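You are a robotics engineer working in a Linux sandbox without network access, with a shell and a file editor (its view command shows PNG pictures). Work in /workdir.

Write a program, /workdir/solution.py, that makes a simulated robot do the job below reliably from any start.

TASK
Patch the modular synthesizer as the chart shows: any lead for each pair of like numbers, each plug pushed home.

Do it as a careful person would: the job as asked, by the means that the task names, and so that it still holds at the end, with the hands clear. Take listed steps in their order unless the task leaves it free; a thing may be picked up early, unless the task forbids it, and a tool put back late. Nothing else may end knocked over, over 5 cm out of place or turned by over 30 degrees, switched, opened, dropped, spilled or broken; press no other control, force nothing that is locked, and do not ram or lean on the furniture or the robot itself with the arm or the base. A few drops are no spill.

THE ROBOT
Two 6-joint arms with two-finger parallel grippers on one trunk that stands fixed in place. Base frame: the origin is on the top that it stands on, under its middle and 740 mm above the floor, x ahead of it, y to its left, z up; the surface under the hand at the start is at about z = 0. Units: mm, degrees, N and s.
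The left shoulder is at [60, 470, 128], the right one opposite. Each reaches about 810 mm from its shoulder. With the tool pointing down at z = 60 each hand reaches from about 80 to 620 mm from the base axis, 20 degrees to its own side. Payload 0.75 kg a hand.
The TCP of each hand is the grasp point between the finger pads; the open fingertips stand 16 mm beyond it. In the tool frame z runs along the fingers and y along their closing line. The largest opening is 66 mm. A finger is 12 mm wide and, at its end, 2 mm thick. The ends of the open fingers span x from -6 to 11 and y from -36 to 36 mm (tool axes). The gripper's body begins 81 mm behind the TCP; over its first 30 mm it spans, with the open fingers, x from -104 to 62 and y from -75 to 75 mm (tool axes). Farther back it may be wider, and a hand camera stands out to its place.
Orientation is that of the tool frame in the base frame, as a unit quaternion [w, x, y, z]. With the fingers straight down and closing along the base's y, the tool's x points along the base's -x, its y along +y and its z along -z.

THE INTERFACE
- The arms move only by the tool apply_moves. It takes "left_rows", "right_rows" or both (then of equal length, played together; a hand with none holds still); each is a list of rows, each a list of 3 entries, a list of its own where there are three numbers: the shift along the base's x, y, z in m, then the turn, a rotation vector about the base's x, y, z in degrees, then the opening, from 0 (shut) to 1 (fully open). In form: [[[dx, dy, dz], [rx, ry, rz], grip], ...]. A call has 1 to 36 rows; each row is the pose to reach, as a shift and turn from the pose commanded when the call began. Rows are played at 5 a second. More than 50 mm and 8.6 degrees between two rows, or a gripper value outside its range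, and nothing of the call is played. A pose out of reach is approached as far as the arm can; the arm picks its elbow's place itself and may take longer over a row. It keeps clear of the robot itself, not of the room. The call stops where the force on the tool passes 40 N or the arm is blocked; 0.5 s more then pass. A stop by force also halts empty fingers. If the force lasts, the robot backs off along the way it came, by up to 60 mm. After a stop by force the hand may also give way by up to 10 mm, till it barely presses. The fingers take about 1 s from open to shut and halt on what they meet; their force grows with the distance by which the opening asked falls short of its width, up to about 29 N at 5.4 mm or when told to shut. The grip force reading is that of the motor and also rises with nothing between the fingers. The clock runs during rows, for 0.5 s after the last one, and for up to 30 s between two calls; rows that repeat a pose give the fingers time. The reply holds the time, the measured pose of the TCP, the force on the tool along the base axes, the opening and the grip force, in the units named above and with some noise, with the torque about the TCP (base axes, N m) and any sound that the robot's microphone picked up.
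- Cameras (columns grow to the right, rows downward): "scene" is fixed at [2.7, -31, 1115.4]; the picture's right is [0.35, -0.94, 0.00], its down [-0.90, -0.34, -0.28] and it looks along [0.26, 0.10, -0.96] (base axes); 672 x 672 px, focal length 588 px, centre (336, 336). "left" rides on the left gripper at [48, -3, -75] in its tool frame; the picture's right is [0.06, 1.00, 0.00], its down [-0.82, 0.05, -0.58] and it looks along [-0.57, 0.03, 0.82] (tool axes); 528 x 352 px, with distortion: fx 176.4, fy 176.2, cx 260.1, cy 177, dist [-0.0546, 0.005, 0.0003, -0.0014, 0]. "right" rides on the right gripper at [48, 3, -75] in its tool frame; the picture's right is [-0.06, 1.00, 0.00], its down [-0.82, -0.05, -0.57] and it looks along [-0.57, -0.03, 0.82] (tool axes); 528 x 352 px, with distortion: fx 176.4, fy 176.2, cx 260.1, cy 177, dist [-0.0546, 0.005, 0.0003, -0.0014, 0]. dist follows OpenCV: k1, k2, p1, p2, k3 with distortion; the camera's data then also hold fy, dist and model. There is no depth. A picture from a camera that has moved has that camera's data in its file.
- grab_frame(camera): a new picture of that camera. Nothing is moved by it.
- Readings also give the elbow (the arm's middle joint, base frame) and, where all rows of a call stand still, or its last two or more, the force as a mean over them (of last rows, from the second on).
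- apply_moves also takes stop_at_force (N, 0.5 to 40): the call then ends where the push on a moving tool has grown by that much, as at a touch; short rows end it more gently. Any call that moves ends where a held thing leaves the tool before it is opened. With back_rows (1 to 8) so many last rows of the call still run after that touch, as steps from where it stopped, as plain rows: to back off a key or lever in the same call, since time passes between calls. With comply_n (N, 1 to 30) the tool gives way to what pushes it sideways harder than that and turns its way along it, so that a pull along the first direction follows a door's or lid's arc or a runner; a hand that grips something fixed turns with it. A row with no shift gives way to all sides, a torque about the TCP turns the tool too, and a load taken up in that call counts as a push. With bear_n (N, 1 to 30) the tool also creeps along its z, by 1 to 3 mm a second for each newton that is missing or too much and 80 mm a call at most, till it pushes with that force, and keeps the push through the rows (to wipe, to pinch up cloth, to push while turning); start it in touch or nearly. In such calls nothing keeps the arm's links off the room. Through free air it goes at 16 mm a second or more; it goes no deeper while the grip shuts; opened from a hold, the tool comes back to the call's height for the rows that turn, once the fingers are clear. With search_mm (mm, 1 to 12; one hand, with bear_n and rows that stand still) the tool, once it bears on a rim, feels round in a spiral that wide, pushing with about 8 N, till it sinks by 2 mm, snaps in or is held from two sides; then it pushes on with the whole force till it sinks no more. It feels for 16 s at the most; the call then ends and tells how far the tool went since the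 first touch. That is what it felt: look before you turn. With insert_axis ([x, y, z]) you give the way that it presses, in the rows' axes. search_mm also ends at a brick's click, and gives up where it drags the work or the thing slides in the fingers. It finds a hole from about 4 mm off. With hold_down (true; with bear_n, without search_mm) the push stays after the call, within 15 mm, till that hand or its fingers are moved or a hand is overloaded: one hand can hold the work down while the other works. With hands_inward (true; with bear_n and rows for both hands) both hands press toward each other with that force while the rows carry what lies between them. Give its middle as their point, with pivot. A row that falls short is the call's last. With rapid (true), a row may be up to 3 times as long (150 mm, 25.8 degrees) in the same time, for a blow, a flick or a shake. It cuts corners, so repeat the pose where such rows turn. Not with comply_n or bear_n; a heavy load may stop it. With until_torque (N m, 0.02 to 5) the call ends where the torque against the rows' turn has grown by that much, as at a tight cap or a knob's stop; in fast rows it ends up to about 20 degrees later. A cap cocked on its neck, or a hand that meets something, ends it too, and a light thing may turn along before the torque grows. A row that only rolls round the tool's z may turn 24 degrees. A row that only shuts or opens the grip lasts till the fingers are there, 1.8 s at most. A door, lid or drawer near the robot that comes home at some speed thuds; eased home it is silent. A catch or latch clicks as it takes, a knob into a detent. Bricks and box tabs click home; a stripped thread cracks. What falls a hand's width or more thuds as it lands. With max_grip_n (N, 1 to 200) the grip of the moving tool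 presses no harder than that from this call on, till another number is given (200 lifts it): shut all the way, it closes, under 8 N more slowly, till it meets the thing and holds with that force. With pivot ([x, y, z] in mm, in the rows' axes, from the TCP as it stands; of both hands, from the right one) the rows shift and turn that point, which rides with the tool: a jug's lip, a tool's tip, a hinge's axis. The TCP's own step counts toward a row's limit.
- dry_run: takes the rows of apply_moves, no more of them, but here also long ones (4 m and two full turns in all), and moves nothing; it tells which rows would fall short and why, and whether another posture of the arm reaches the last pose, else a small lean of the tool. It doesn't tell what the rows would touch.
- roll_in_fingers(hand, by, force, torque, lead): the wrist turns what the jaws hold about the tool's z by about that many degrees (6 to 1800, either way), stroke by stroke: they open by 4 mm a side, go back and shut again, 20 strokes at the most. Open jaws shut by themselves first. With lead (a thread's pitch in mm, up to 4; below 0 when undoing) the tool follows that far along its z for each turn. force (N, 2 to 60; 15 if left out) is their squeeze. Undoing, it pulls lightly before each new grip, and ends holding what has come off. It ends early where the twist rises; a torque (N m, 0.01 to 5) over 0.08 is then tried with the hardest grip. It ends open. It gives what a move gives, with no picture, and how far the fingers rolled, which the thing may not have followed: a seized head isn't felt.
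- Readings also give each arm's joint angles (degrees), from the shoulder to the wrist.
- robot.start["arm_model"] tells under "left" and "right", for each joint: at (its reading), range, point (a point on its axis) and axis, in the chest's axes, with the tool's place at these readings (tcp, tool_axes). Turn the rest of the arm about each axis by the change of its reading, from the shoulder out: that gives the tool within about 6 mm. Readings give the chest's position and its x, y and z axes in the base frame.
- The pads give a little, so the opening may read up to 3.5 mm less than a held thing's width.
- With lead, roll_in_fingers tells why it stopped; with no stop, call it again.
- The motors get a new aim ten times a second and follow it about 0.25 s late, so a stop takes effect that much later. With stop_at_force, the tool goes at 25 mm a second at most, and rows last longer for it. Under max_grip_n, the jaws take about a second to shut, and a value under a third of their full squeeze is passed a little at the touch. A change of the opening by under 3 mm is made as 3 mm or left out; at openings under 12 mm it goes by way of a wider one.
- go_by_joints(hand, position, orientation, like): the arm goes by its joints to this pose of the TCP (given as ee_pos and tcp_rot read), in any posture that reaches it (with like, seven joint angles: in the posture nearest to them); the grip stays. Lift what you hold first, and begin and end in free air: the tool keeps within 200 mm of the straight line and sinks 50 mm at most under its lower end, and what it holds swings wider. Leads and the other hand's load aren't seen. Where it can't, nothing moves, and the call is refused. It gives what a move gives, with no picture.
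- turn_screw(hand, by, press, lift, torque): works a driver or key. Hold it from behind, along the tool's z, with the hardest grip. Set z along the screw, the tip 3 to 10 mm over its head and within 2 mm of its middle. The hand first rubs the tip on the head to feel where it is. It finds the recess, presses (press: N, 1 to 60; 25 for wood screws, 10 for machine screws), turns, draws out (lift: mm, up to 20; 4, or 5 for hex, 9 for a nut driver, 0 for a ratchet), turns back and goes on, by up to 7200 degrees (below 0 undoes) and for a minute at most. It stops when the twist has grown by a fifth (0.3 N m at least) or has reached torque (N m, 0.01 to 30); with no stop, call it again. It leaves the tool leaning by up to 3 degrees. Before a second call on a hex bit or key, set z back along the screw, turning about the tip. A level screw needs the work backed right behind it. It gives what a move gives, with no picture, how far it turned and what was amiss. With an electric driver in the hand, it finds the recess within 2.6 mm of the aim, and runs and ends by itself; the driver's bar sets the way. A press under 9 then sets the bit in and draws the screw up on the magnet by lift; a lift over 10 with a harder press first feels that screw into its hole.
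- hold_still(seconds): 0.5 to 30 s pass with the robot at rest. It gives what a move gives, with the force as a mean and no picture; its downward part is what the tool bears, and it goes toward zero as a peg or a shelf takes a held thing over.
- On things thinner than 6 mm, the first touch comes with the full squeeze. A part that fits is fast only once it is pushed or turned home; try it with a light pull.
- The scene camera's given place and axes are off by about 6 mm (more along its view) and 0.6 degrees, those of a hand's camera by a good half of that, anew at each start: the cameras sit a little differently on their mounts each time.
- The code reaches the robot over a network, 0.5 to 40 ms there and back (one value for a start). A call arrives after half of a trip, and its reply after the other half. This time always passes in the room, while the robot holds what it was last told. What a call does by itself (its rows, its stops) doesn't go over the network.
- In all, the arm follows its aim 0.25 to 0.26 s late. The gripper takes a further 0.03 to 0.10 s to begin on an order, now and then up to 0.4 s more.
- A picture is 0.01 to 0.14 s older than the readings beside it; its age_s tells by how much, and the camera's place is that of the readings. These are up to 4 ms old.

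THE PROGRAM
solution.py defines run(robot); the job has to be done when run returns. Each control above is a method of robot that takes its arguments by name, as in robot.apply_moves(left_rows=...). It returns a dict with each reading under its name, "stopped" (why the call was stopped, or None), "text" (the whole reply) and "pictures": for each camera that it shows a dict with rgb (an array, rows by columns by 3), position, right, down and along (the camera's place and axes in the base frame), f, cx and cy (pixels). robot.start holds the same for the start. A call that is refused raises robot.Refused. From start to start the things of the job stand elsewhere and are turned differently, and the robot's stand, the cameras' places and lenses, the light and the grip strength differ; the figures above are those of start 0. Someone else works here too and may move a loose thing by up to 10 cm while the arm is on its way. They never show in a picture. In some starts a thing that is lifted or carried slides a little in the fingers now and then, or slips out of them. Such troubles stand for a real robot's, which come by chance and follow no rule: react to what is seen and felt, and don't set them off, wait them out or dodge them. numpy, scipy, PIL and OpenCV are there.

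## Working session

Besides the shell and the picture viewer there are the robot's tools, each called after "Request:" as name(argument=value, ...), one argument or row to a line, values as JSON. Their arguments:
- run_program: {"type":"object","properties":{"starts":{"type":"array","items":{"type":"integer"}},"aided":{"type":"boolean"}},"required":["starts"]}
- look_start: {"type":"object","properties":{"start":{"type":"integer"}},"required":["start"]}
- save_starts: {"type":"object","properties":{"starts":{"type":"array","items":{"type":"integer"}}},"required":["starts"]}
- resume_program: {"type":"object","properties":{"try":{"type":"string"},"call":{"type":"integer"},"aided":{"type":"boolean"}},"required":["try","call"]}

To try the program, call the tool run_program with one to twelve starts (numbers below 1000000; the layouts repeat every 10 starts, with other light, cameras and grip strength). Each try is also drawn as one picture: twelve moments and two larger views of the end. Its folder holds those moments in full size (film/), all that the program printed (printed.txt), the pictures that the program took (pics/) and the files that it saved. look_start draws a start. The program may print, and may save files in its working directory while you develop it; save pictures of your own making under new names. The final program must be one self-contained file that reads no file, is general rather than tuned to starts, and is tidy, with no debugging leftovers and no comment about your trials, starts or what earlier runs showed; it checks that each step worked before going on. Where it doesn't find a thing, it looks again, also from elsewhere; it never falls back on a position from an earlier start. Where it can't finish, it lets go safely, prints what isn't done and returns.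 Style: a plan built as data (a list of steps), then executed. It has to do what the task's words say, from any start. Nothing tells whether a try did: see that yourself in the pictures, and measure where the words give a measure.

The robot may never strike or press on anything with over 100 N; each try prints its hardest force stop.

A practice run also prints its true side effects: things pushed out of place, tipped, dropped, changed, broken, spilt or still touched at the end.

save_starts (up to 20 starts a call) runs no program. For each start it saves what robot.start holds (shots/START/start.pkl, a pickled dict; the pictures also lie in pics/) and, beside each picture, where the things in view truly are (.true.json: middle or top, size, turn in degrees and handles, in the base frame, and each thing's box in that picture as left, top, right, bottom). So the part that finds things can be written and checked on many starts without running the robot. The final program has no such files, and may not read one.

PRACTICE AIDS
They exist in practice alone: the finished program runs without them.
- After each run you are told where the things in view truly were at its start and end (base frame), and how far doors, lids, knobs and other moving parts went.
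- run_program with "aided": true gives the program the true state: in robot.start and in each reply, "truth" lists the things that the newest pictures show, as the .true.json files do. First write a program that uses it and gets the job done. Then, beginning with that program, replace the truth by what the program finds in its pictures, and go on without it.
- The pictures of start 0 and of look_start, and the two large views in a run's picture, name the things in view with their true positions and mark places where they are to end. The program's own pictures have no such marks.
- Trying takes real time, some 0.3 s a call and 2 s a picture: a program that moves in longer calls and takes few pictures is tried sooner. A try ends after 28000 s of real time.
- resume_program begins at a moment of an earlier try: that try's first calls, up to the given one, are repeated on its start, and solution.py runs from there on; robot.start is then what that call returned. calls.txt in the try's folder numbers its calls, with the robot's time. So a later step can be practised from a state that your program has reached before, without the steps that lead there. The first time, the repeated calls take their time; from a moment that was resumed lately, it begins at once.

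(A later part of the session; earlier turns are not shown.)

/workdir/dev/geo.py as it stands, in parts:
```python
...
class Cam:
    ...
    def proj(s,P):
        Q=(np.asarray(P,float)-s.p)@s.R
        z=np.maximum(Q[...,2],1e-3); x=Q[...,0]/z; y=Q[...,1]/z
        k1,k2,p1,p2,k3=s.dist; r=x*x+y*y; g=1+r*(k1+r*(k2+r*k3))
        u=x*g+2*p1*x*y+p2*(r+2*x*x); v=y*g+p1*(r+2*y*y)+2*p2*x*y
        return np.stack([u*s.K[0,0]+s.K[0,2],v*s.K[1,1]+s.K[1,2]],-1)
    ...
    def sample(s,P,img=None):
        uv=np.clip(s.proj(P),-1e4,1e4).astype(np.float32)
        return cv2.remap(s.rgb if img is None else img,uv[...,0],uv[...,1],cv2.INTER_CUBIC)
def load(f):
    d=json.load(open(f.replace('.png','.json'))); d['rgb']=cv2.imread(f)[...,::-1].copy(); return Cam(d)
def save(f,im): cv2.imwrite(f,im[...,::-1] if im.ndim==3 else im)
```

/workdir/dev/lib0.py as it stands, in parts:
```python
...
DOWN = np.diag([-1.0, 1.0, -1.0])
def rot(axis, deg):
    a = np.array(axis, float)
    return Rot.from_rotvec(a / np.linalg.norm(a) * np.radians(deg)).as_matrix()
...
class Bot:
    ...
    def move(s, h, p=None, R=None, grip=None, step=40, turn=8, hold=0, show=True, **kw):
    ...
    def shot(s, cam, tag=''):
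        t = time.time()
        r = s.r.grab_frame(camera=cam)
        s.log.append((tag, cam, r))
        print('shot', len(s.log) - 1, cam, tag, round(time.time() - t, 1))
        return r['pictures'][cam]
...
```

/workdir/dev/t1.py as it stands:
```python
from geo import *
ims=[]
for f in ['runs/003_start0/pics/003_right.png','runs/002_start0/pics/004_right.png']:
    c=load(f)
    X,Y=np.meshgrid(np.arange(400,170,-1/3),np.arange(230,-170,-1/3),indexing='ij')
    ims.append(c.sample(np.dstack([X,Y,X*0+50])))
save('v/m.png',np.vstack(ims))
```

View /workdir/v/m.png

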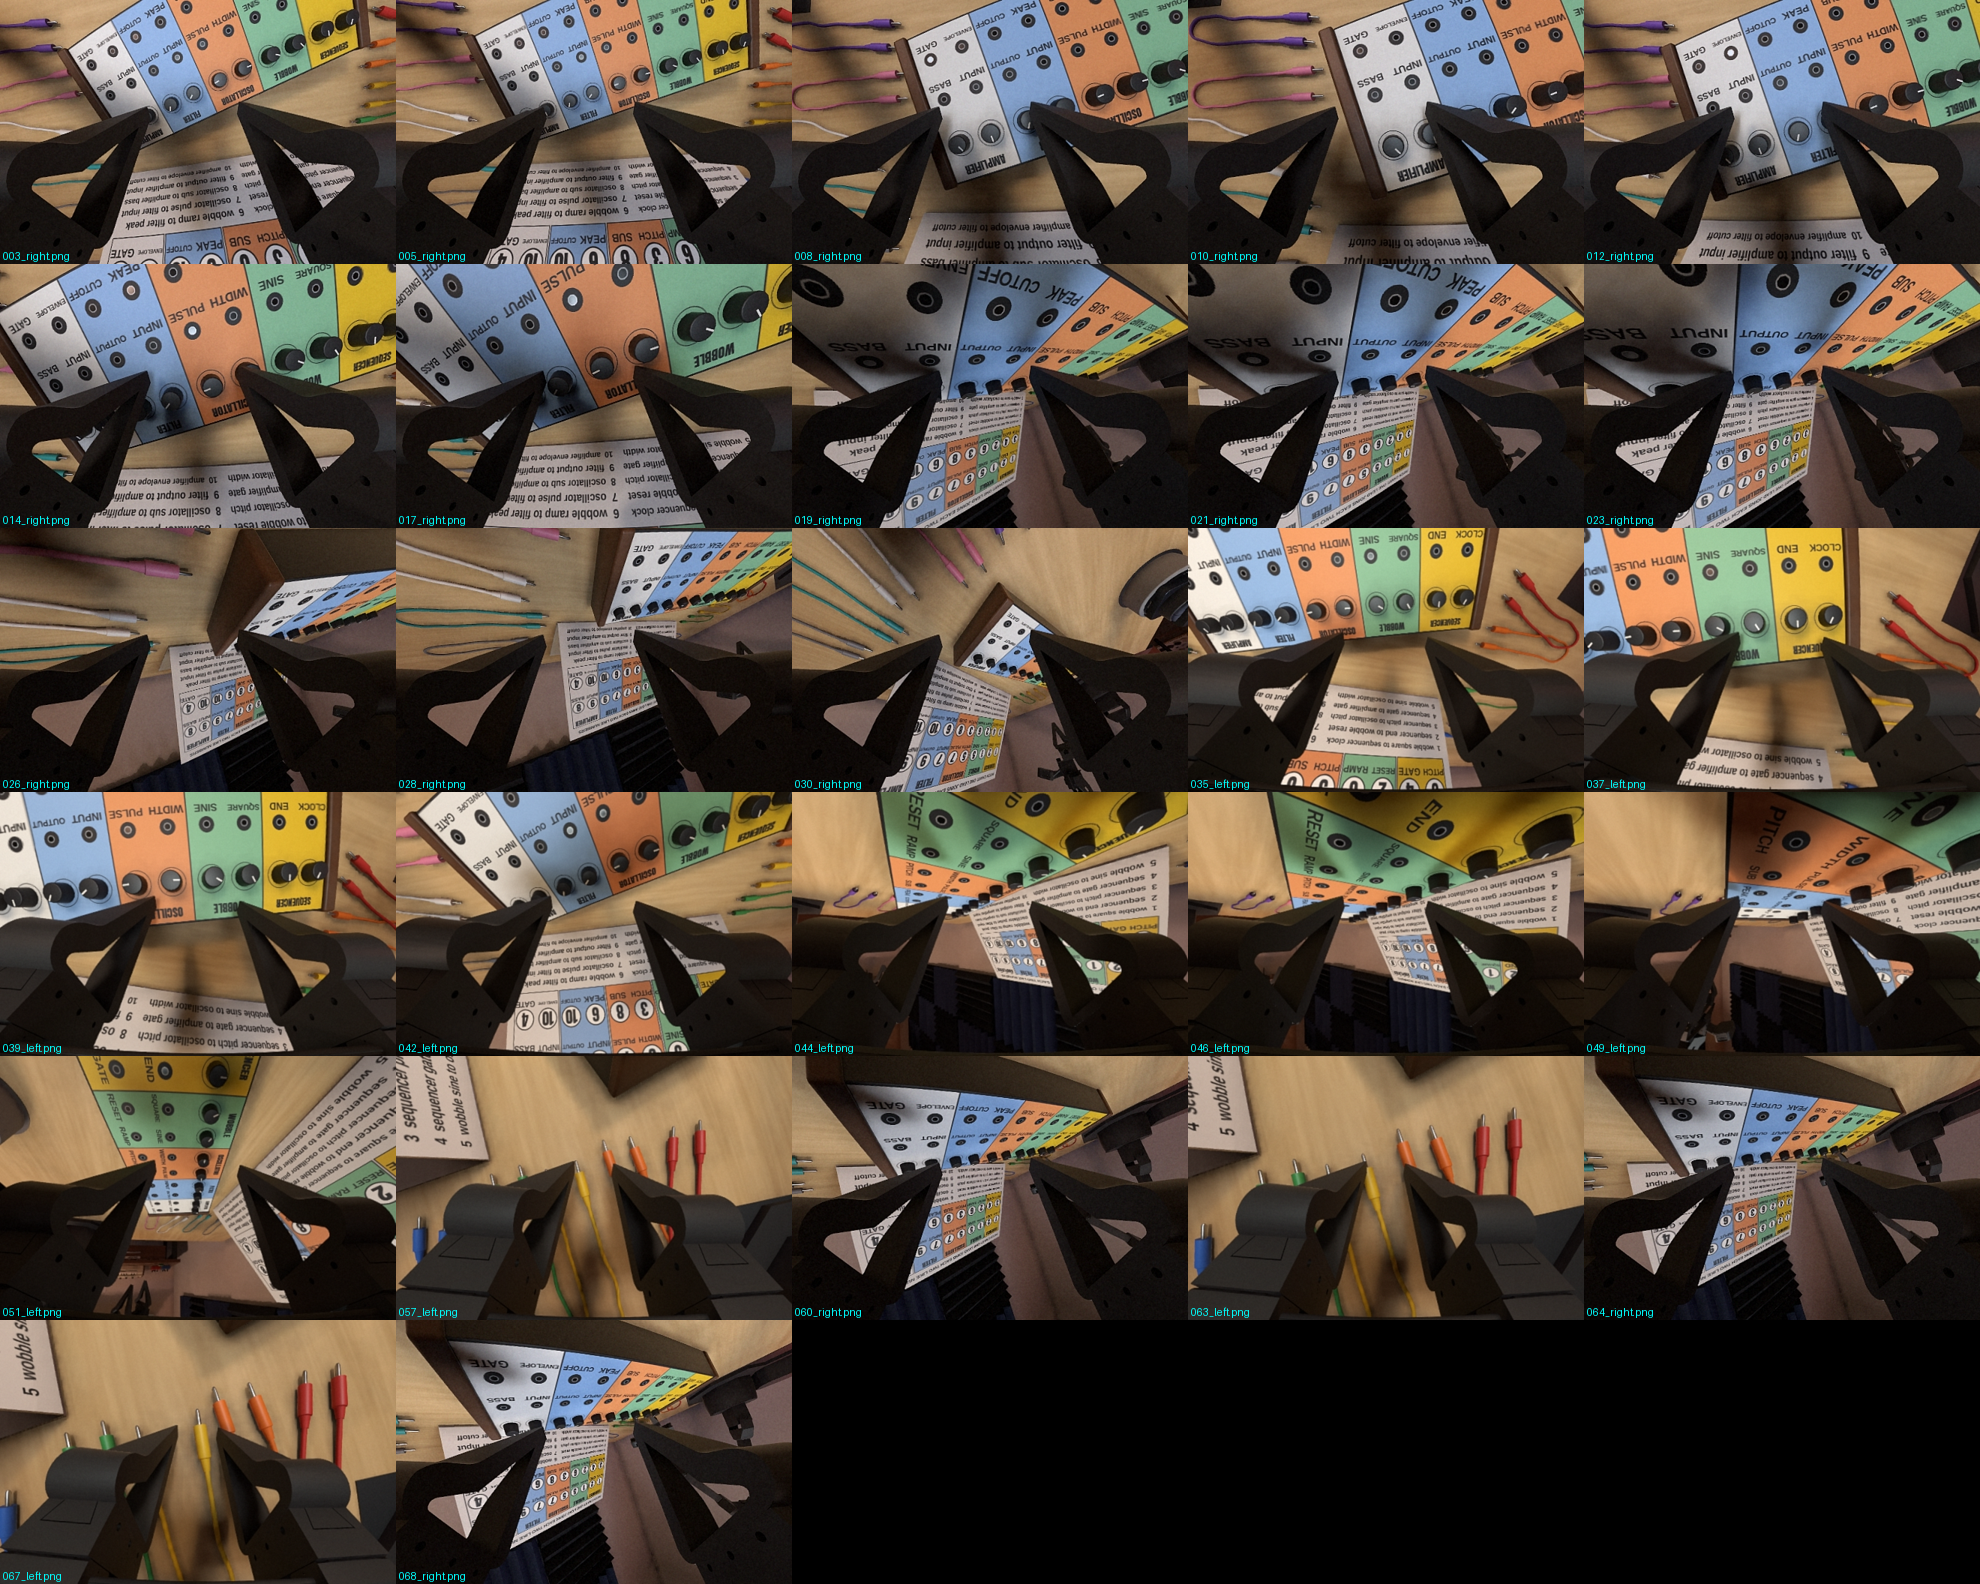

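```bash
cd /workdir; rm v/m.png; python3 dev/t1.py
```

```text
(no output)
```

View /workdir/v/m.png

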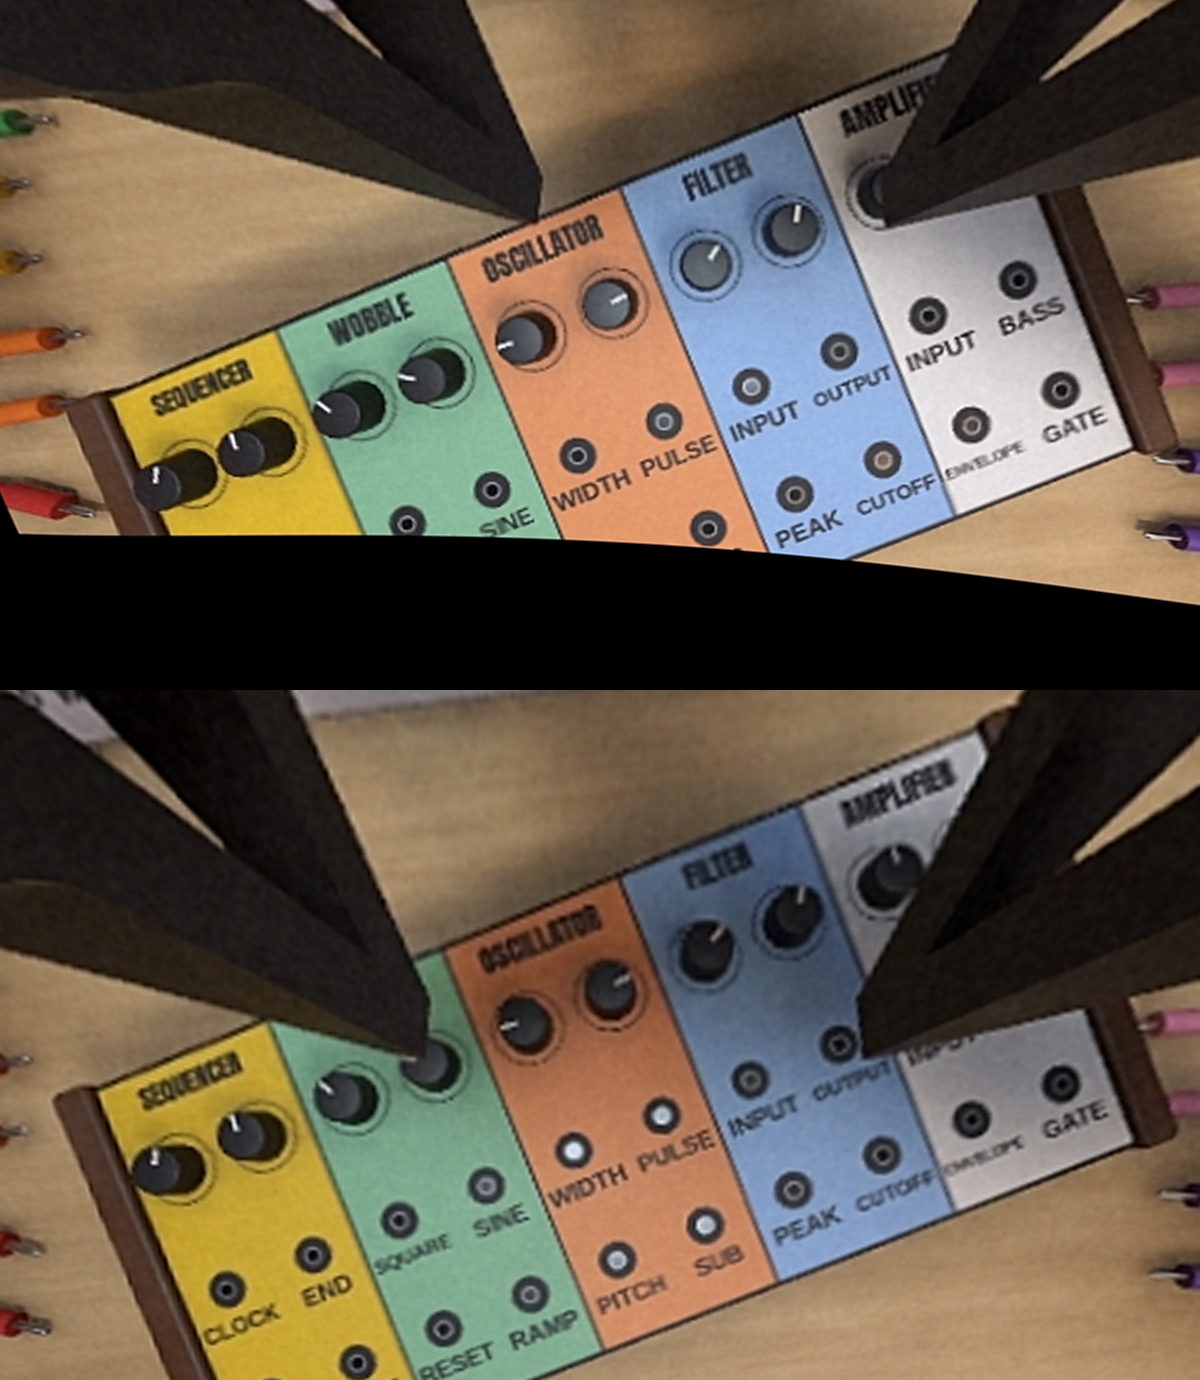

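```bash
cd /workdir; cat > dev/t2.py <<'EOF'
from geo import *
from scipy.optimize import least_squares
import glob, copy
np.set_printoptions(precision=2,suppress=True,linewidth=200)
# panel frame: x to the back, y to the left, origin between the rows
def Rz(a): a=np.radians(a); return np.array([[np.cos(a),-np.sin(a),0],[np.sin(a),np.cos(a),0],[0,0,1]])
O=np.array([400-(1188-690)/3,230-639/3,48.]); A=Rz(21.7)
J=np.array([[x,(4.5-i)*32,0] for x in (20,-20) for i in range(10)])
JW=J@A.T+O
def rings(c,S=9):
    g=np.arange(-S-9,S+9.01,.25); X,Y=np.meshgrid(g,g,indexing='ij'); G=np.dstack([X,Y,X*0])@A.T
    t=np.arange(-9,9.01,.25); r=np.hypot(*np.meshgrid(t,t))
    a=((r>4)&(r<6.5)).astype(np.float32); b=((r>6.5)&(r<8.5)).astype(np.float32); T=b/b.sum()-a/a.sum()
    out=[]
    L=np.log(c.rgb.max(2).astype(np.float32)+30)
    for k,P in enumerate(JW):
        if (P-c.p)@c.R[:,2]<20: continue
        s=cv2.matchTemplate(c.sample(P+G,L),T,cv2.TM_CCORR)
        i,j=np.unravel_index(s.argmax(),s.shape); Q=P+A@np.array([i*.25-S,j*.25-S,0])
        uv=c.proj(Q+np.array([[8,0,0],[-8,0,0],[0,8,0],[0,-8,0]]))
        if s.max()>.45 and uv.min()>1 and (uv<np.array(c.rgb.shape[1::-1])-2).all(): out.append((k,c.proj(Q)))
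    return out
def fit(c,o):
    k=[a for a,_ in o]; uv=np.array([b for _,b in o]); d=copy.copy(c)
    def f(x):
        d.p=c.p+x[:3]; d.R=Rot.from_rotvec(x[3:]/57.3).as_matrix()@c.R
        return np.r_[(d.proj(JW[k])-uv).ravel(),x*.02]
    r=least_squares(f,np.zeros(6),loss='cauchy',f_scale=1); e=f(r.x)[:-6]
    return d,np.median(np.abs(e))
res=[]
log=pickle.load(open('runs/003_start0/log.pkl','rb'))
for n,(t,h,r) in enumerate(log):
    if 'read' not in r: continue
    c=Cam(r['pictures'][h]); d=c
    try:
        for S in (10,5,2):
            o=rings(d,S); d,e=fit(d,o)
    except Exception as ex: continue
    if len(o)<5: continue
    rd=r['read']; p=np.array(rd[h+'_ee_pos']); q=rd[h+'_tcp_rot']; R=Rot.from_quat(q[1:]+q[:1]).as_matrix()
    D=d.R@c.R.T; w=np.degrees(Rot.from_matrix(D).as_rotvec())
    print(n,h,len(o),round(e,2),'dcam',d.p-c.p,'dtcp',d.p+D@(p-c.p)-p,'rot',w,'tool',R.T@w,'cam in tool',R.T@(c.p-p))
    res.append((d,h))
pickle.dump((res,O,A),open('dev/fits.pkl','wb'))
X,Y=np.meshgrid(np.arange(100,-55,-1/4),np.arange(180,-180,-1/4),indexing='ij'); G=np.dstack([X,Y,X*0])@A.T+O
S=[]
for d,h in res:
    im=d.sample(G).astype(float); ok=d.sample(G,np.where(np.arange(352)[:,None]<150,1,0).astype(np.float32)*np.ones((1,528),np.float32))>.99
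    im[~ok]=np.nan; S.append(im)
save('v/m.png',np.nan_to_num(np.nanmedian(S,0)).astype(np.uint8))
EOF
python3 dev/t2.py 2>&1 | grep -v Warn
```

```text
  save('v/m.png',np.nan_to_num(np.nanmedian(S,0)).astype(np.uint8))
0 right 11 0.0 dcam [ 5.37 -2.14  0.34] dtcp [ 2.56 -1.15 -0.52] rot [ 0.8   1.89 -0.42] tool [-0.87  1.89  0.22] cam in tool [ 47.51   2.88 -74.72]
1 right 14 0.0 dcam [ 5.96 -2.75 -0.21] dtcp [ 2.89 -1.74 -1.13] rot [ 0.74  2.07 -0.22] tool [-0.97  1.99 -0.02] cam in tool [ 47.9    2.77 -74.76]
2 right 12 0.0 dcam [ 3.68 -2.09  0.63] dtcp [ 0.53 -0.02  0.35] rot [ 1.37  1.97 -0.92] tool [-1.75  1.88 -0.11] cam in tool [ 47.51   2.9  -74.66]
3 right 10 0.03 dcam [ 3.2  -1.5   0.22] dtcp [-0.05  0.8   0.06] rot [ 1.48  2.   -1.24] tool [-2.04  1.89 -0.  ] cam in tool [ 47.95   2.79 -74.5 ]
4 right 13 0.0 dcam [ 4.17 -1.67  0.78] dtcp [1.01 0.15 0.51] rot [ 1.21  1.99 -0.9 ] tool [-1.63  1.89 -0.02] cam in tool [ 47.72   2.92 -74.55]
5 right 12 0.0 dcam [ 5.68 -0.71  0.47] dtcp [ 2.6   0.04 -0.42] rot [ 0.76  2.08 -0.86] tool [-1.19  1.97  0.57] cam in tool [ 47.66   3.25 -74.76]
6 right 7 0.0 dcam [ 4.58 -5.04 -0.27] dtcp [ 1.64 -5.86 -1.8 ] rot [ 0.4   2.07 -1.87] tool [-0.61  2.1   1.78] cam in tool [ 47.77   3.   -74.67]
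7 right 19 0.0 dcam [-0.49 -1.5  -1.26] dtcp [ 2.35 -4.52 -2.24] rot [ 0.1   1.1  -3.11] tool [1.34 0.06 3.01] cam in tool [ 47.55   2.67 -74.84]
8 right 19 0.03 dcam [-0.59 -2.02 -1.07] dtcp [ 2.48 -5.04 -1.86] rot [ 0.13  0.95 -3.13] tool [ 1.53 -0.13  2.89] cam in tool [ 47.47   2.75 -74.38]
9 right 17 0.01 dcam [ 0.21 -1.8  -0.94] dtcp [ 3.28 -4.94 -1.87] rot [ 0.08  1.01 -3.15] tool [ 1.55 -0.07  2.92] cam in tool [ 47.99   2.79 -75.05]
10 right 9 0.05 dcam [-3.53 -1.85 -2.02] dtcp [-0.57 -6.49 -2.  ] rot [ 0.25  0.14 -3.77] tool [ 2.24 -0.84  2.93] cam in tool [ 47.8    2.68 -74.49]
11 right 18 0.01 dcam [-6.49 -1.1  -1.63] dtcp [-4.7  -4.49 -2.77] rot [ 0.43  1.19 -2.86] tool [1.2  0.15 2.89] cam in tool [ 48.04   2.85 -74.8 ]
12 right 6 0.0 dcam [-8.55 -1.53 -1.79] dtcp [-8.35 -1.06 -1.18] rot [ 1.47  2.11 -2.08] tool [-1.81 -0.61  2.7 ] cam in tool [ 47.64   2.81 -74.62]
14 left 9 0.0 dcam [ 0.86 -4.56 -8.04] dtcp [ 6.34 -5.14 -6.22] rot [ 1.99 -2.75 -6.84] tool [-2.59 -3.34  6.36] cam in tool [ 48.84  -2.17 -73.93]
15 left 7 0.02 dcam [-1.16 -4.3  -8.7 ] dtcp [ 4.44 -1.84 -8.05] rot [ 2.23 -3.04 -7.69] tool [-4.64 -3.79  6.12] cam in tool [ 48.69  -1.75 -73.98]
17 left 7 0.0 dcam [-10.11  -8.89  -5.37] dtcp [ -3.27 -10.79  -0.4 ] rot [ 2.69 -5.34 -5.73] tool [-2.63 -5.41  5.68] cam in tool [ 48.92  -1.82 -73.72]
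21 left 11 0.01 dcam [ 0.14 -2.36 -0.33] dtcp [-2.13 -4.62  0.73] rot [ 2.34 -5.76 -7.26] tool [-3.54 -0.79  8.85] cam in tool [ 48.88  -2.12 -73.8 ]
```

View /workdir/v/m.png

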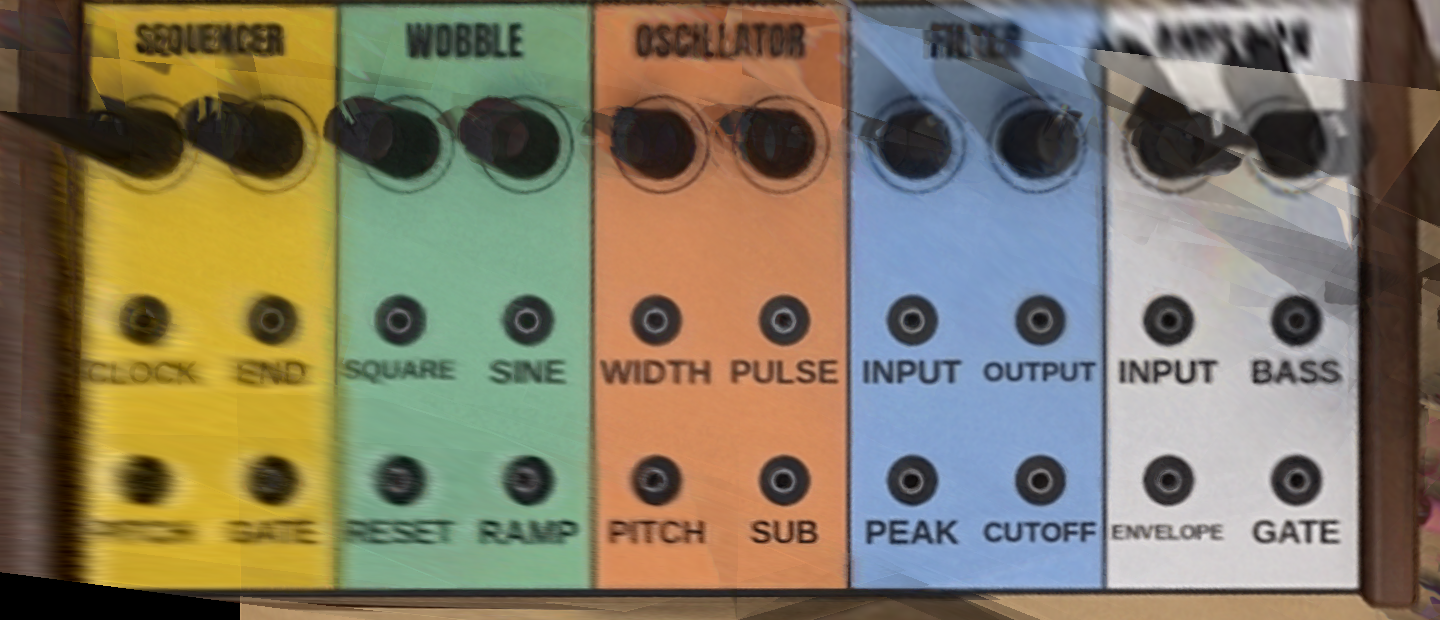

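```bash
cd /workdir; cat > dev/kin0.py <<'EOF'
def tool(head, tilt):
    return rot([0,0,1], head) @ rot([0,1,0], -tilt) @ DOWN
Z=[0,0,1]; Y=[0,1,0]
def fk(h,q):
    s=-1 if h=='left' else 1
    A=rot(Z,s*q[0]); B=A@rot(Y,q[1]); C=B@rot(Y,q[2]); R=C@rot(Z,s*q[3])@rot(Y,q[4])@rot(Z,s*q[5])
    return np.array([60,-s*470,128])+B@[59.55,0,300]+C@[0,0,300]+R@[0,0,199.7],R
def ik(h,p,R):
    s=-1 if h=='left' else 1
    w=np.array(p)-R[:,2]*199.7-[60,-s*470,128]
    a=np.degrees(np.arctan2(w[1],w[0])); r=np.hypot(w[0],w[1]); d=np.linalg.norm(w); L=305.85
    if d>600: return None
    e=np.degrees(np.arccos((d*d-L*L-9e4)/(600*L)))
    b=np.degrees(np.arctan2(r,w[2])-np.arccos((d*d+L*L-9e4)/(2*d*L)))
    M=(rot(Z,a)@rot(Y,b+e)).T@R
    x=Rot.from_matrix(M).as_euler('ZYZ',degrees=True)
    q=np.array([s*a,b-11.23,e+11.23,s*x[0],x[1],s*x[2]])
    if (q<[-170,-100,5,-170,10,-170]).any() or (q>[170,67,175,170,122,170]).any(): return None
    return q
EOF
cat > dev/p3.py <<'EOF'
def run(robot):
    b = Bot(robot)
    rng=np.random.default_rng(1)
    print(robot.dry_run(left_rows=[[[0,0,0],[0,0,0],1],[[0.8,0,0],[0,0,0],1]]))
    print(robot.dry_run(left_rows=[[[0,0,0.01],[0,0,0],1]]))
    print(robot.dry_run(left_rows=[[[-0.25,-0.25,0],[0,0,0],1]]))
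    b.move('left',[250,330,200],DOWN,show=False); b.move('right',[250,-330,200],DOWN,show=False)
    b.shot('scene')
    for h,s in (('left',1),('right',-1)):
        cur=np.array([250,s*330,200,0,0.])
        n=0
        while n<40:
            kind=(n//5)%4
            if kind==0: t=[rng.uniform(250,330),s*rng.uniform(0,150),rng.uniform(120,170),rng.uniform(-30,30),rng.uniform(-25,10)]
            elif kind==1: t=[rng.uniform(220,300),s*rng.uniform(-30,130),rng.uniform(125,160),-s*rng.uniform(10,70),rng.uniform(30,50)]
            elif kind==2: t=[rng.uniform(220,300),s*rng.uniform(50,150),rng.uniform(125,180),-s*rng.uniform(30,100),rng.uniform(-10,25)]
            else: t=[rng.uniform(220,330),s*rng.uniform(130,220),rng.uniform(125,190),s*rng.uniform(50,100),rng.uniform(-45,-25)]
            t=np.array(t)
            qs=[ik(h,x[:3],tool(*x[3:])) for x in np.linspace(cur,t,20)]
            if any(q is None for q in qs) or np.abs(np.diff(qs,axis=0)).max()>30: continue
            m=int(abs(t[3]-cur[3])//70)+1
            for x in np.linspace(cur,t,m+1)[1:]: b.move(h,x[:3],tool(*x[3:]),hold=2,show=False)
            r=robot.grab_frame(camera=h); r['read']=b.last; r['cmd']=b.cmd[h]; r['t']=t; b.log.append(('',h,r))
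            if len(b.last['text'].split('\n'))>20: print(b.last['text'])
            cur=t; n+=1
        b.move(h,[250,s*330,200],DOWN)
    b.save()
EOF
cat dev/lib0.py dev/kin0.py dev/p3.py > solution.py
```

```text
(no output)
```

Request:
run_program(
  starts=[0,10,21],
)

```text
start 0: the program ran to its end; ended at 175 s after 176 calls; force stops 0; side effects: none; picture: runs/004_start0/film.png
truly, at the start (base frame, mm): red patch lead middle [206.0, 391.0, 4.0]; red plug middle [173.0, 282.0, 5.0], turned 168.0 degrees; red plug middle [206.0, 285.0, 5.0], turned 167.0 degrees; orange patch lead middle [245.0, 397.0, 2.0]; orange plug middle [247.0, 290.0, 5.0], turned 39.0 degrees; orange plug middle [277.0, 289.0, 5.0], turned -178.0 degrees; yellow patch lead middle [315.0, 416.0, 2.0]; yellow plug middle [311.0, 306.0, 5.0], turned 21.0 degrees; yellow plug middle [343.0, 310.0, 5.0], turned 36.0 degrees; green patch lead middle [374.0, 411.0, 2.0]; green plug middle [371.0, 301.0, 5.0], turned 160.0 degrees; green plug middle [404.0, 305.0, 5.0], turned 172.0 degrees; blue patch lead middle [512.0, 447.0, 2.0]; blue plug middle [474.0, 344.0, 5.0], turned 74.0 degrees; blue plug middle [507.0, 337.0, 5.0], turned 14.0 degrees; purple patch lead middle [209.0, -331.0, 2.0]
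truly, at the end (base frame, mm): red patch lead middle [206.0, 391.0, 4.0]; red plug middle [173.0, 282.0, 5.0], turned 168.0 degrees; red plug middle [206.0, 285.0, 5.0], turned 167.0 degrees; orange patch lead middle [245.0, 397.0, 2.0]; orange plug middle [247.0, 290.0, 5.0], turned 39.0 degrees; orange plug middle [277.0, 289.0, 5.0], turned -178.0 degrees; yellow patch lead middle [315.0, 416.0, 2.0]; yellow plug middle [311.0, 306.0, 5.0], turned 21.0 degrees; yellow plug middle [343.0, 310.0, 5.0], turned 36.0 degrees; green patch lead middle [374.0, 411.0, 2.0]; green plug middle [371.0, 301.0, 5.0], turned 160.0 degrees; green plug middle [404.0, 305.0, 5.0], turned 172.0 degrees; blue patch lead middle [512.0, 447.0, 2.0]; blue plug middle [474.0, 344.0, 5.0], turned 74.0 degrees; blue plug middle [507.0, 337.0, 5.0], turned 14.0 degrees; purple patch lead middle [209.0, -331.0, 2.0]
: [-0.05, 0.02, 0.02]
left_grip_width: 65.9
left_gripper_force: 0.1
left_joint angles: [36.1, -23.2, 0.0, 118.3, 0.1, 84.8, 36.6]
left_elbow: [8.9, 507.1, 426.9]
right_ee_pos: [272.0, -189.2, 154.8]
right_tcp_rot: [-0.191, 0.73, 0.614, 0.234]
right_force: [3.3, 2.2, 0.6]
right_mean force: [3.5, 2.05, -0.08]
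right_ft_torque: [-0.01, 0.05, 0.08]
right_grip_width: 65.9
right_gripper_force: 0.0
right_joint angles: [41.3, -15.6, 0.0, 128.1, 31.4, 42.9, 122.5]
right_elbow: [42.9, -484.9, 433.0]
right joints allow a turn about the tool's z of: [50.0, -290.0]
chest position: [-0.1, -0.0, 128.0]
chest axes: [[1.0, 0.0, 0.0], [0.0, 1.0, 0.0], [0.0, 0.0, 1.0]]
time: 171.3
left_ee_pos: [250.3, 331.2, 200.6]
left_tcp_rot: [0.0, -0.005, 1.0, -0.001]
left_force: [3.0, -1.8, 1.4]
left_mean force: [3.18, -1.78, 1.61]
left_ft_torque: [-0.02, 0.0, 0.03]
left_grip_width: 65.9
left_gripper_force: 0.1
left_joint angles: [36.1, -23.2, 0.0, 118.3, 0.1, 84.8, 36.6]
left_elbow: [8.9, 507.1, 426.9]
right_ee_pos: [248.6, -207.1, 159.8]
right_tcp_rot: [-0.276, 0.502, 0.801, 0.175]
right_force: [-3.0, -1.8, -0.3]
right_mean force: [-3.53, -1.68, -0.52]
right_ft_torque: [-0.09, -0.06, -0.05]
right_grip_width: 65.9
right_gripper_force: 0.1
right_joint angles: [32.1, -9.5, 0.0, 122.5, 41.4, 68.2, 79.9]
right_elbow: [68.1, -465.2, 434.0]
right joints allow a turn about the tool's z of: [90.0, -250.0]
chest position: [-0.1, -0.0, 128.0]
chest axes: [[1.0, 0.0, 0.0], [0.0, 1.0, 0.0], [0.0, 0.0, 1.0]]
time: 172.7
left_ee_pos: [250.3, 331.2, 200.6]
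left_tcp_rot: [0.0, -0.005, 1.0, -0.001]
left_force: [2.5, -2.0, -0.1]
left_mean force: [2.68, -1.35, 1.48]
left_ft_torque: [-0.1, 0.0, 0.06]
left_grip_width: 65.9
left_gripper_force: 0.0
left_joint angles: [36.1, -23.2, 0.0, 118.3, 0.1, 84.8, 36.6]
left_elbow: [8.9, 507.1, 426.9]
right_ee_pos: [320.3, -220.7, 171.2]
right_tcp_rot: [-0.219, 0.513, 0.818, 0.137]
right_force: [-4.5, -1.9, -1.3]
right_mean force: [-3.07, -1.56, -0.78]
right_ft_torque: [0.06, -0.05, 0.03]
right_grip_width: 65.9
right_gripper_force: 0.1
right_joint angles: [27.7, -0.8, 0.0, 107.2, 31.2, 74.9, 83.2]
right_elbow: [109.0, -444.1, 429.1]
right joints allow a turn about the tool's z of: [90.0, -250.0]
chest position: [-0.1, -0.0, 128.0]
chest axes: [[1.0, 0.0, 0.0], [0.0, 1.0, 0.0], [0.0, 0.0, 1.0]]
175.0 move right n=9 real=1.3 to [ 250. -330.  200.] err [ 0.9 -0.8  8.8] [ 1.   0.2 -0.9] F [2.5, 2.1, 2.0] w 65.9 q [35.3, -23.5, 0.0, 117.0, 1.0, 86.0, 36.0] stop None pics []

start 10: the program ran to its end; ended at 172 s after 176 calls; force stops 0; side effects: none; picture: runs/004_start10/film.png
truly, at the start (base frame, mm): red patch lead middle [206.0, 391.0, 3.0]; red plug middle [173.0, 282.0, 4.0], turned 168.0 degrees; red plug middle [206.0, 285.0, 4.0], turned 167.0 degrees; orange patch lead middle [245.0, 397.0, 1.0]; orange plug middle [247.0, 290.0, 4.0], turned 39.0 degrees; orange plug middle [277.0, 289.0, 4.0], turned -178.0 degrees; yellow patch lead middle [315.0, 416.0, 1.0]; yellow plug middle [311.0, 306.0, 4.0], turned 21.0 degrees; yellow plug middle [343.0, 310.0, 4.0], turned 36.0 degrees; green patch lead middle [374.0, 411.0, 1.0]; green plug middle [371.0, 301.0, 4.0], turned 160.0 degrees; green plug middle [404.0, 305.0, 4.0], turned 172.0 degrees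; blue patch lead middle [512.0, 447.0, 1.0]; blue plug middle [474.0, 344.0, 4.0], turned 74.0 degrees; blue plug middle [507.0, 337.0, 4.0], turned 14.0 degrees; purple patch lead middle [209.0, -331.0, 1.0]
truly, at the end (base frame, mm): red patch lead middle [206.0, 391.0, 3.0]; red plug middle [173.0, 282.0, 4.0], turned 168.0 degrees; red plug middle [206.0, 285.0, 4.0], turned 167.0 degrees; orange patch lead middle [245.0, 397.0, 1.0]; orange plug middle [247.0, 290.0, 4.0], turned 39.0 degrees; orange plug middle [277.0, 289.0, 4.0], turned -178.0 degrees; yellow patch lead middle [315.0, 416.0, 1.0]; yellow plug middle [311.0, 306.0, 4.0], turned 21.0 degrees; yellow plug middle [343.0, 310.0, 4.0], turned 36.0 degrees; green patch lead middle [374.0, 411.0, 1.0]; green plug middle [371.0, 301.0, 4.0], turned 160.0 degrees; green plug middle [404.0, 305.0, 4.0], turned 172.0 degrees; blue patch lead middle [512.0, 447.0, 1.0]; purple patch lead middle [209.0, -331.0, 1.0]; purple plug middle [199.0, -221.0, 4.0], turned 6.0 degrees; purple plug middle [232.0, -223.0, 4.0], turned 25.0 degrees
[-0.05, 0.01, 0.02]
left_grip_width: 66.0
left_gripper_force: 0.1
left_joint angles: [35.8, -23.1, 0.0, 118.1, 0.3, 85.0, 36.5]
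left_elbow: [9.2, 507.1, 427.1]
right_ee_pos: [272.4, -190.0, 154.4]
right_tcp_rot: [-0.192, 0.731, 0.612, 0.234]
right_force: [2.0, 1.9, 0.2]
right_mean force: [3.36, 1.56, -0.2]
right_ft_torque: [-0.01, 0.04, 0.02]
right_grip_width: 66.0
right_gripper_force: 0.1
right_joint angles: [41.1, -15.6, 0.0, 128.3, 31.8, 42.8, 122.2]
right_elbow: [42.1, -485.0, 433.2]
right joints allow a turn about the tool's z of: [50.0, -290.0]
chest position: [0.1, 0.1, 128.0]
chest axes: [[1.0, 0.0, 0.0], [0.0, 1.0, 0.0], [0.0, 0.0, 1.0]]
time: 168.6
left_ee_pos: [250.7, 331.4, 201.6]
left_tcp_rot: [-0.001, -0.007, 1.0, -0.002]
left_force: [2.6, -2.2, 1.4]
left_mean force: [2.59, -1.19, 1.15]
left_ft_torque: [-0.07, -0.02, 0.04]
left_grip_width: 66.0
left_gripper_force: 0.1
left_joint angles: [35.8, -23.1, 0.0, 118.1, 0.3, 85.0, 36.5]
left_elbow: [9.2, 507.1, 427.1]
right_ee_pos: [248.0, -206.9, 159.4]
right_tcp_rot: [-0.276, 0.503, 0.8, 0.175]
right_force: [-4.5, -1.2, -1.2]
right_mean force: [-3.33, -1.46, -0.73]
right_ft_torque: [-0.01, -0.05, -0.1]
right_grip_width: 66.0
right_gripper_force: 0.1
right_joint angles: [32.2, -9.6, 0.0, 122.7, 41.5, 68.1, 79.9]
right_elbow: [67.1, -465.0, 434.2]
right joints allow a turn about the tool's z of: [90.0, -250.0]
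chest position: [0.1, 0.1, 128.0]
chest axes: [[1.0, 0.0, 0.0], [0.0, 1.0, 0.0], [0.0, 0.0, 1.0]]
time: 169.9
left_ee_pos: [250.7, 331.4, 201.6]
left_tcp_rot: [-0.001, -0.007, 1.0, -0.002]
left_force: [2.0, -1.1, 0.6]
left_mean force: [2.7, -1.75, 1.11]
left_ft_torque: [-0.03, -0.04, 0.07]
left_grip_width: 66.0
left_gripper_force: 0.0
left_joint angles: [35.8, -23.1, 0.0, 118.1, 0.3, 85.0, 36.5]
left_elbow: [9.2, 507.1, 427.1]
right_ee_pos: [318.6, -217.9, 171.0]
right_tcp_rot: [-0.216, 0.513, 0.819, 0.141]
right_force: [-3.5, -2.4, -0.6]
right_mean force: [-2.95, -1.53, -0.98]
right_ft_torque: [0.08, -0.06, -0.02]
right_grip_width: 66.0
right_gripper_force: 0.0
right_joint angles: [28.3, -1.1, 0.0, 107.6, 31.2, 74.1, 83.4]
right_elbow: [106.9, -445.2, 429.0]
right joints allow a turn about the tool's z of: [90.0, -250.0]
chest position: [0.1, 0.1, 128.0]
chest axes: [[1.0, 0.0, 0.0], [0.0, 1.0, 0.0], [0.0, 0.0, 1.0]]
172.2 move right n=9 real=1.3 to [ 250. -330.  200.] err [ 0.6 -0.3  7.1] [ 1.1  0.1 -0.6] F [2.6, 2.5, 1.4] w 66.0 q [35.3, -23.5, 0.0, 117.4, 1.1, 85.6, 35.8] stop None pics []

start 21: the program ran to its end; ended at 175 s after 176 calls; force stops 0; side effects: none; picture: runs/004_start21/film.png
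truly, at the start (base frame, mm): red patch lead middle [284.0, 354.0, -5.0]; red plug middle [252.0, 249.0, -2.0], turned 145.0 degrees; red plug middle [285.0, 244.0, -2.0], turned 15.0 degrees; orange patch lead middle [352.0, 374.0, -5.0]; orange plug middle [327.0, 266.0, -2.0], turned 10.0 degrees; orange plug middle [360.0, 264.0, -2.0], turned 25.0 degrees; yellow patch lead middle [398.0, 331.0, -5.0]; yellow plug middle [390.0, 221.0, -2.0], turned 19.0 degrees; yellow plug middle [423.0, 223.0, -2.0], turned 34.0 degrees; green patch lead middle [485.0, 343.0, -5.0]; green plug middle [462.0, 235.0, -2.0], turned 155.0 degrees; green plug middle [495.0, 233.0, -2.0], turned 158.0 degrees; blue patch lead middle [601.0, 336.0, -5.0]; blue plug middle [573.0, 230.0, -2.0], turned 80.0 degrees; blue plug middle [605.0, 226.0, -2.0], turned 19.0 degrees; purple patch lead middle [261.0, -398.0, -3.0]
truly, at the end (base frame, mm): red patch lead middle [284.0, 354.0, -5.0]; red plug middle [252.0, 249.0, -2.0], turned 145.0 degrees; red plug middle [285.0, 244.0, -2.0], turned 15.0 degrees; orange patch lead middle [352.0, 374.0, -5.0]; orange plug middle [327.0, 266.0, -2.0], turned 10.0 degrees; orange plug middle [360.0, 264.0, -2.0], turned 25.0 degrees; yellow patch lead middle [398.0, 331.0, -5.0]; yellow plug middle [390.0, 221.0, -2.0], turned 19.0 degrees; yellow plug middle [423.0, 223.0, -2.0], turned 34.0 degrees; green patch lead middle [485.0, 343.0, -5.0]; green plug middle [462.0, 235.0, -2.0], turned 155.0 degrees; green plug middle [495.0, 233.0, -2.0], turned 158.0 degrees; blue patch lead middle [601.0, 336.0, -5.0]; purple patch lead middle [261.0, -398.0, -3.0]; purple plug middle [200.0, -303.0, -2.0], turned 26.0 degrees; purple plug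 middle [232.0, -294.0, -2.0], turned 13.0 degrees
 [-0.03, -0.04, 0.07]
left_grip_width: 66.1
left_gripper_force: 0.0
left_joint angles: [35.9, -23.2, 0.0, 117.8, 0.2, 85.1, 36.4]
left_elbow: [9.0, 507.1, 427.0]
right_ee_pos: [272.1, -188.9, 152.3]
right_tcp_rot: [-0.191, 0.729, 0.615, 0.232]
right_force: [3.9, 2.2, 0.7]
right_mean force: [3.66, 2.0, 0.15]
right_ft_torque: [0.02, 0.07, 0.09]
right_grip_width: 66.1
right_gripper_force: 0.1
right_joint angles: [41.4, -15.2, 0.0, 128.2, 31.5, 42.6, 122.2]
right_elbow: [44.0, -484.0, 432.8]
right joints allow a turn about the tool's z of: [50.0, -290.0]
chest position: [-0.0, -0.0, 128.1]
chest axes: [[1.0, 0.0, 0.0], [0.0, 1.0, 0.0], [0.0, 0.0, 1.0]]
time: 170.8
left_ee_pos: [251.1, 330.9, 203.1]
left_tcp_rot: [0.001, -0.005, 1.0, -0.002]
left_force: [3.3, -1.7, 1.1]
left_mean force: [2.7, -1.33, 1.09]
left_ft_torque: [-0.03, -0.02, 0.1]
left_grip_width: 66.1
left_gripper_force: 0.0
left_joint angles: [35.9, -23.2, 0.0, 117.8, 0.2, 85.1, 36.4]
left_elbow: [9.0, 507.1, 427.0]
right_ee_pos: [248.0, -205.8, 159.0]
right_tcp_rot: [-0.279, 0.503, 0.8, 0.173]
right_force: [-3.5, -1.0, -1.6]
right_mean force: [-2.97, -1.24, -0.67]
right_ft_torque: [-0.02, -0.03, -0.04]
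right_grip_width: 66.1
right_gripper_force: 0.1
right_joint angles: [32.3, -9.2, 0.0, 122.3, 41.6, 68.3, 80.1]
right_elbow: [69.0, -464.0, 433.9]
right joints allow a turn about the tool's z of: [90.0, -250.0]
chest position: [-0.0, -0.0, 128.1]
chest axes: [[1.0, 0.0, 0.0], [0.0, 1.0, 0.0], [0.0, 0.0, 1.0]]
time: 172.2
left_ee_pos: [251.1, 330.9, 203.1]
left_tcp_rot: [0.001, -0.005, 1.0, -0.002]
left_force: [2.7, -1.5, 1.3]
left_mean force: [2.36, -1.47, 0.83]
left_ft_torque: [-0.08, -0.02, 0.1]
left_grip_width: 66.1
left_gripper_force: 0.1
left_joint angles: [35.9, -23.2, 0.0, 117.8, 0.2, 85.1, 36.4]
left_elbow: [9.0, 507.1, 427.0]
right_ee_pos: [319.5, -218.0, 170.1]
right_tcp_rot: [-0.219, 0.514, 0.818, 0.136]
right_force: [-2.8, -1.5, -0.2]
right_mean force: [-3.09, -1.85, -0.94]
right_ft_torque: [0.04, 0.0, 0.02]
right_grip_width: 66.1
right_gripper_force: 0.1
right_joint angles: [28.2, -0.6, 0.0, 107.2, 31.1, 74.6, 83.7]
right_elbow: [109.9, -443.2, 429.1]
right joints allow a turn about the tool's z of: [90.0, -260.0]
chest position: [-0.0, -0.0, 128.1]
chest axes: [[1.0, 0.0, 0.0], [0.0, 1.0, 0.0], [0.0, 0.0, 1.0]]
174.5 move right n=9 real=1.3 to [ 250. -330.  200.] err [ 0.6 -0.2  6. ] [ 0.9  0.1 -0.7] F [3.0, 1.8, 1.6] w 66.1 q [35.6, -23.4, 0.0, 117.5, 0.8, 85.4, 36.2] stop None pics []
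```

```bash
cd /workdir; head -3 runs/004_start0/printed.txt | cut -c1-900; grep -v "^left_\|^right_\|^chest\|^time\|joints allow" runs/004_start0/printed.txt | tail -n +4 | cut -c1-300 | head; python3 - <<'EOF'
import json,numpy as np
np.set_printoptions(precision=2,suppress=True,linewidth=220)
for s in range(20):
    P={}
    for c in ['scene','left','right']:
        for t in json.load(open(f'shots/{s}/pics/000_{c}.true.json'))['things']:
            if 'plug' in t['name']: P[tuple(t['centre'])]=t['name']
    Q=np.array(list(P))
    print(s,'z',sorted(set(Q[Q[:,1]>0,2].tolist())),sorted(set(Q[Q[:,1]<0,2].tolist())), ' '.join(f"{n[:2]}({p[0]:.0f},{p[1]:.0f})" for p,n in P.items()) if s<10 else '')
EOF
```

```text
{'stopped': None, 'text': 'left hand would fall short: row 2 (row 2: joint 5 at its end (1 is at the shoulder); short by 601.0 mm and 0.0 degrees; no clear posture reaches the last pose from here)', 'left hand would fall short': 'row 2 (row 2: joint 5 at its end (1 is at the shoulder); short by 601.0 mm and 0.0 degrees; no clear posture reaches the last pose from here)', 'pictures': {}}
{'stopped': None, 'text': 'every row is in reach', 'every row is in reach': '', 'pictures': {}}
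{'stopped': None, 'text': 'every row is in reach', 'every row is in reach': '', 'pictures': {}}
shot 0 scene  0.5
89.0 move left n=9 real=1.2 to [250. 330. 200.] err [0.7 0.  1.1] [-0.3  0.   0.7] F [2.6, -1.0, 1.2] w 65.9 q [36.0, -23.1, 0.0, 118.1, 0.3, 84.8, 36.7] stop None pics []
175.0 move right n=9 real=1.3 to [ 250. -330.  200.] err [ 0.9 -0.8  8.8] [ 1.   0.2 -0.9] F [2.5, 2.1, 2.0] w 65.9 q [35.3, -23.5, 0.0, 117.0, 1.0, 86.0, 36.0] stop None pics []
0 z [5.0] [] re(173,282) re(206,285) or(247,290) or(277,289) ye(311,306) ye(343,310) gr(371,301) gr(404,305) bl(474,344) bl(507,337)
1 z [2.0] [] re(252,249) re(285,244) or(327,266) or(360,264) ye(390,221) ye(423,223) gr(462,235) gr(495,233) bl(573,230) bl(605,226)
2 z [-5.0] [] re(186,123) re(215,107) or(233,242) or(266,242) ye(324,241) ye(357,245) gr(400,286) gr(433,292) bl(518,282) bl(550,288)
3 z [0.0] [] re(82,218) re(110,200) or(273,266) or(306,269) ye(348,301) ye(381,299) gr(422,255) gr(455,256) bl(489,293) bl(522,288)
4 z [3.0, 4.0] [3.0] re(134,209) or(257,249) or(294,243) ye(353,239) ye(384,239) gr(410,288) gr(446,288) bl(536,244) bl(569,241) pu(172,-223)
5 z [1.0, 2.0] [] re(205,239) re(234,222) or(301,205) or(337,223) ye(369,236) ye(402,225) gr(441,237) gr(476,233) bl(506,239) bl(547,240)
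6 z [2.0] [] re(103,130) re(136,125) or(247,276) or(279,270) ye(322,294) ye(355,294) gr(389,281) gr(422,283) bl(470,327) bl(503,333)
7 z [2.0] [] re(154,256) re(187,249) or(260,216) or(290,225) ye(357,249) ye(386,255) gr(424,254) gr(455,257) bl(500,295) bl(529,279)
8 z [3.0] [] re(138,251) re(165,232) or(317,304) or(349,296) ye(389,284) ye(422,281) gr(414,198) gr(439,177) bl(585,274) bl(618,274)
9 z [2.0] [] re(125,241) re(155,228) or(208,266) or(240,258) ye(370,228) ye(402,222) gr(438,240) gr(471,238) bl(519,284) bl(552,281)
10 z [4.0] [] 
11 z [-4.0] [] 
12 z [3.0] [] 
13 z [-2.0] [] 
14 z [2.0, 3.0] [] 
15 z [4.0, 5.0] [] 
16 z [-4.0] [] 
17 z [-3.0] [] 
18 z [-4.0] [] 
19 z [-1.0] [] 
```

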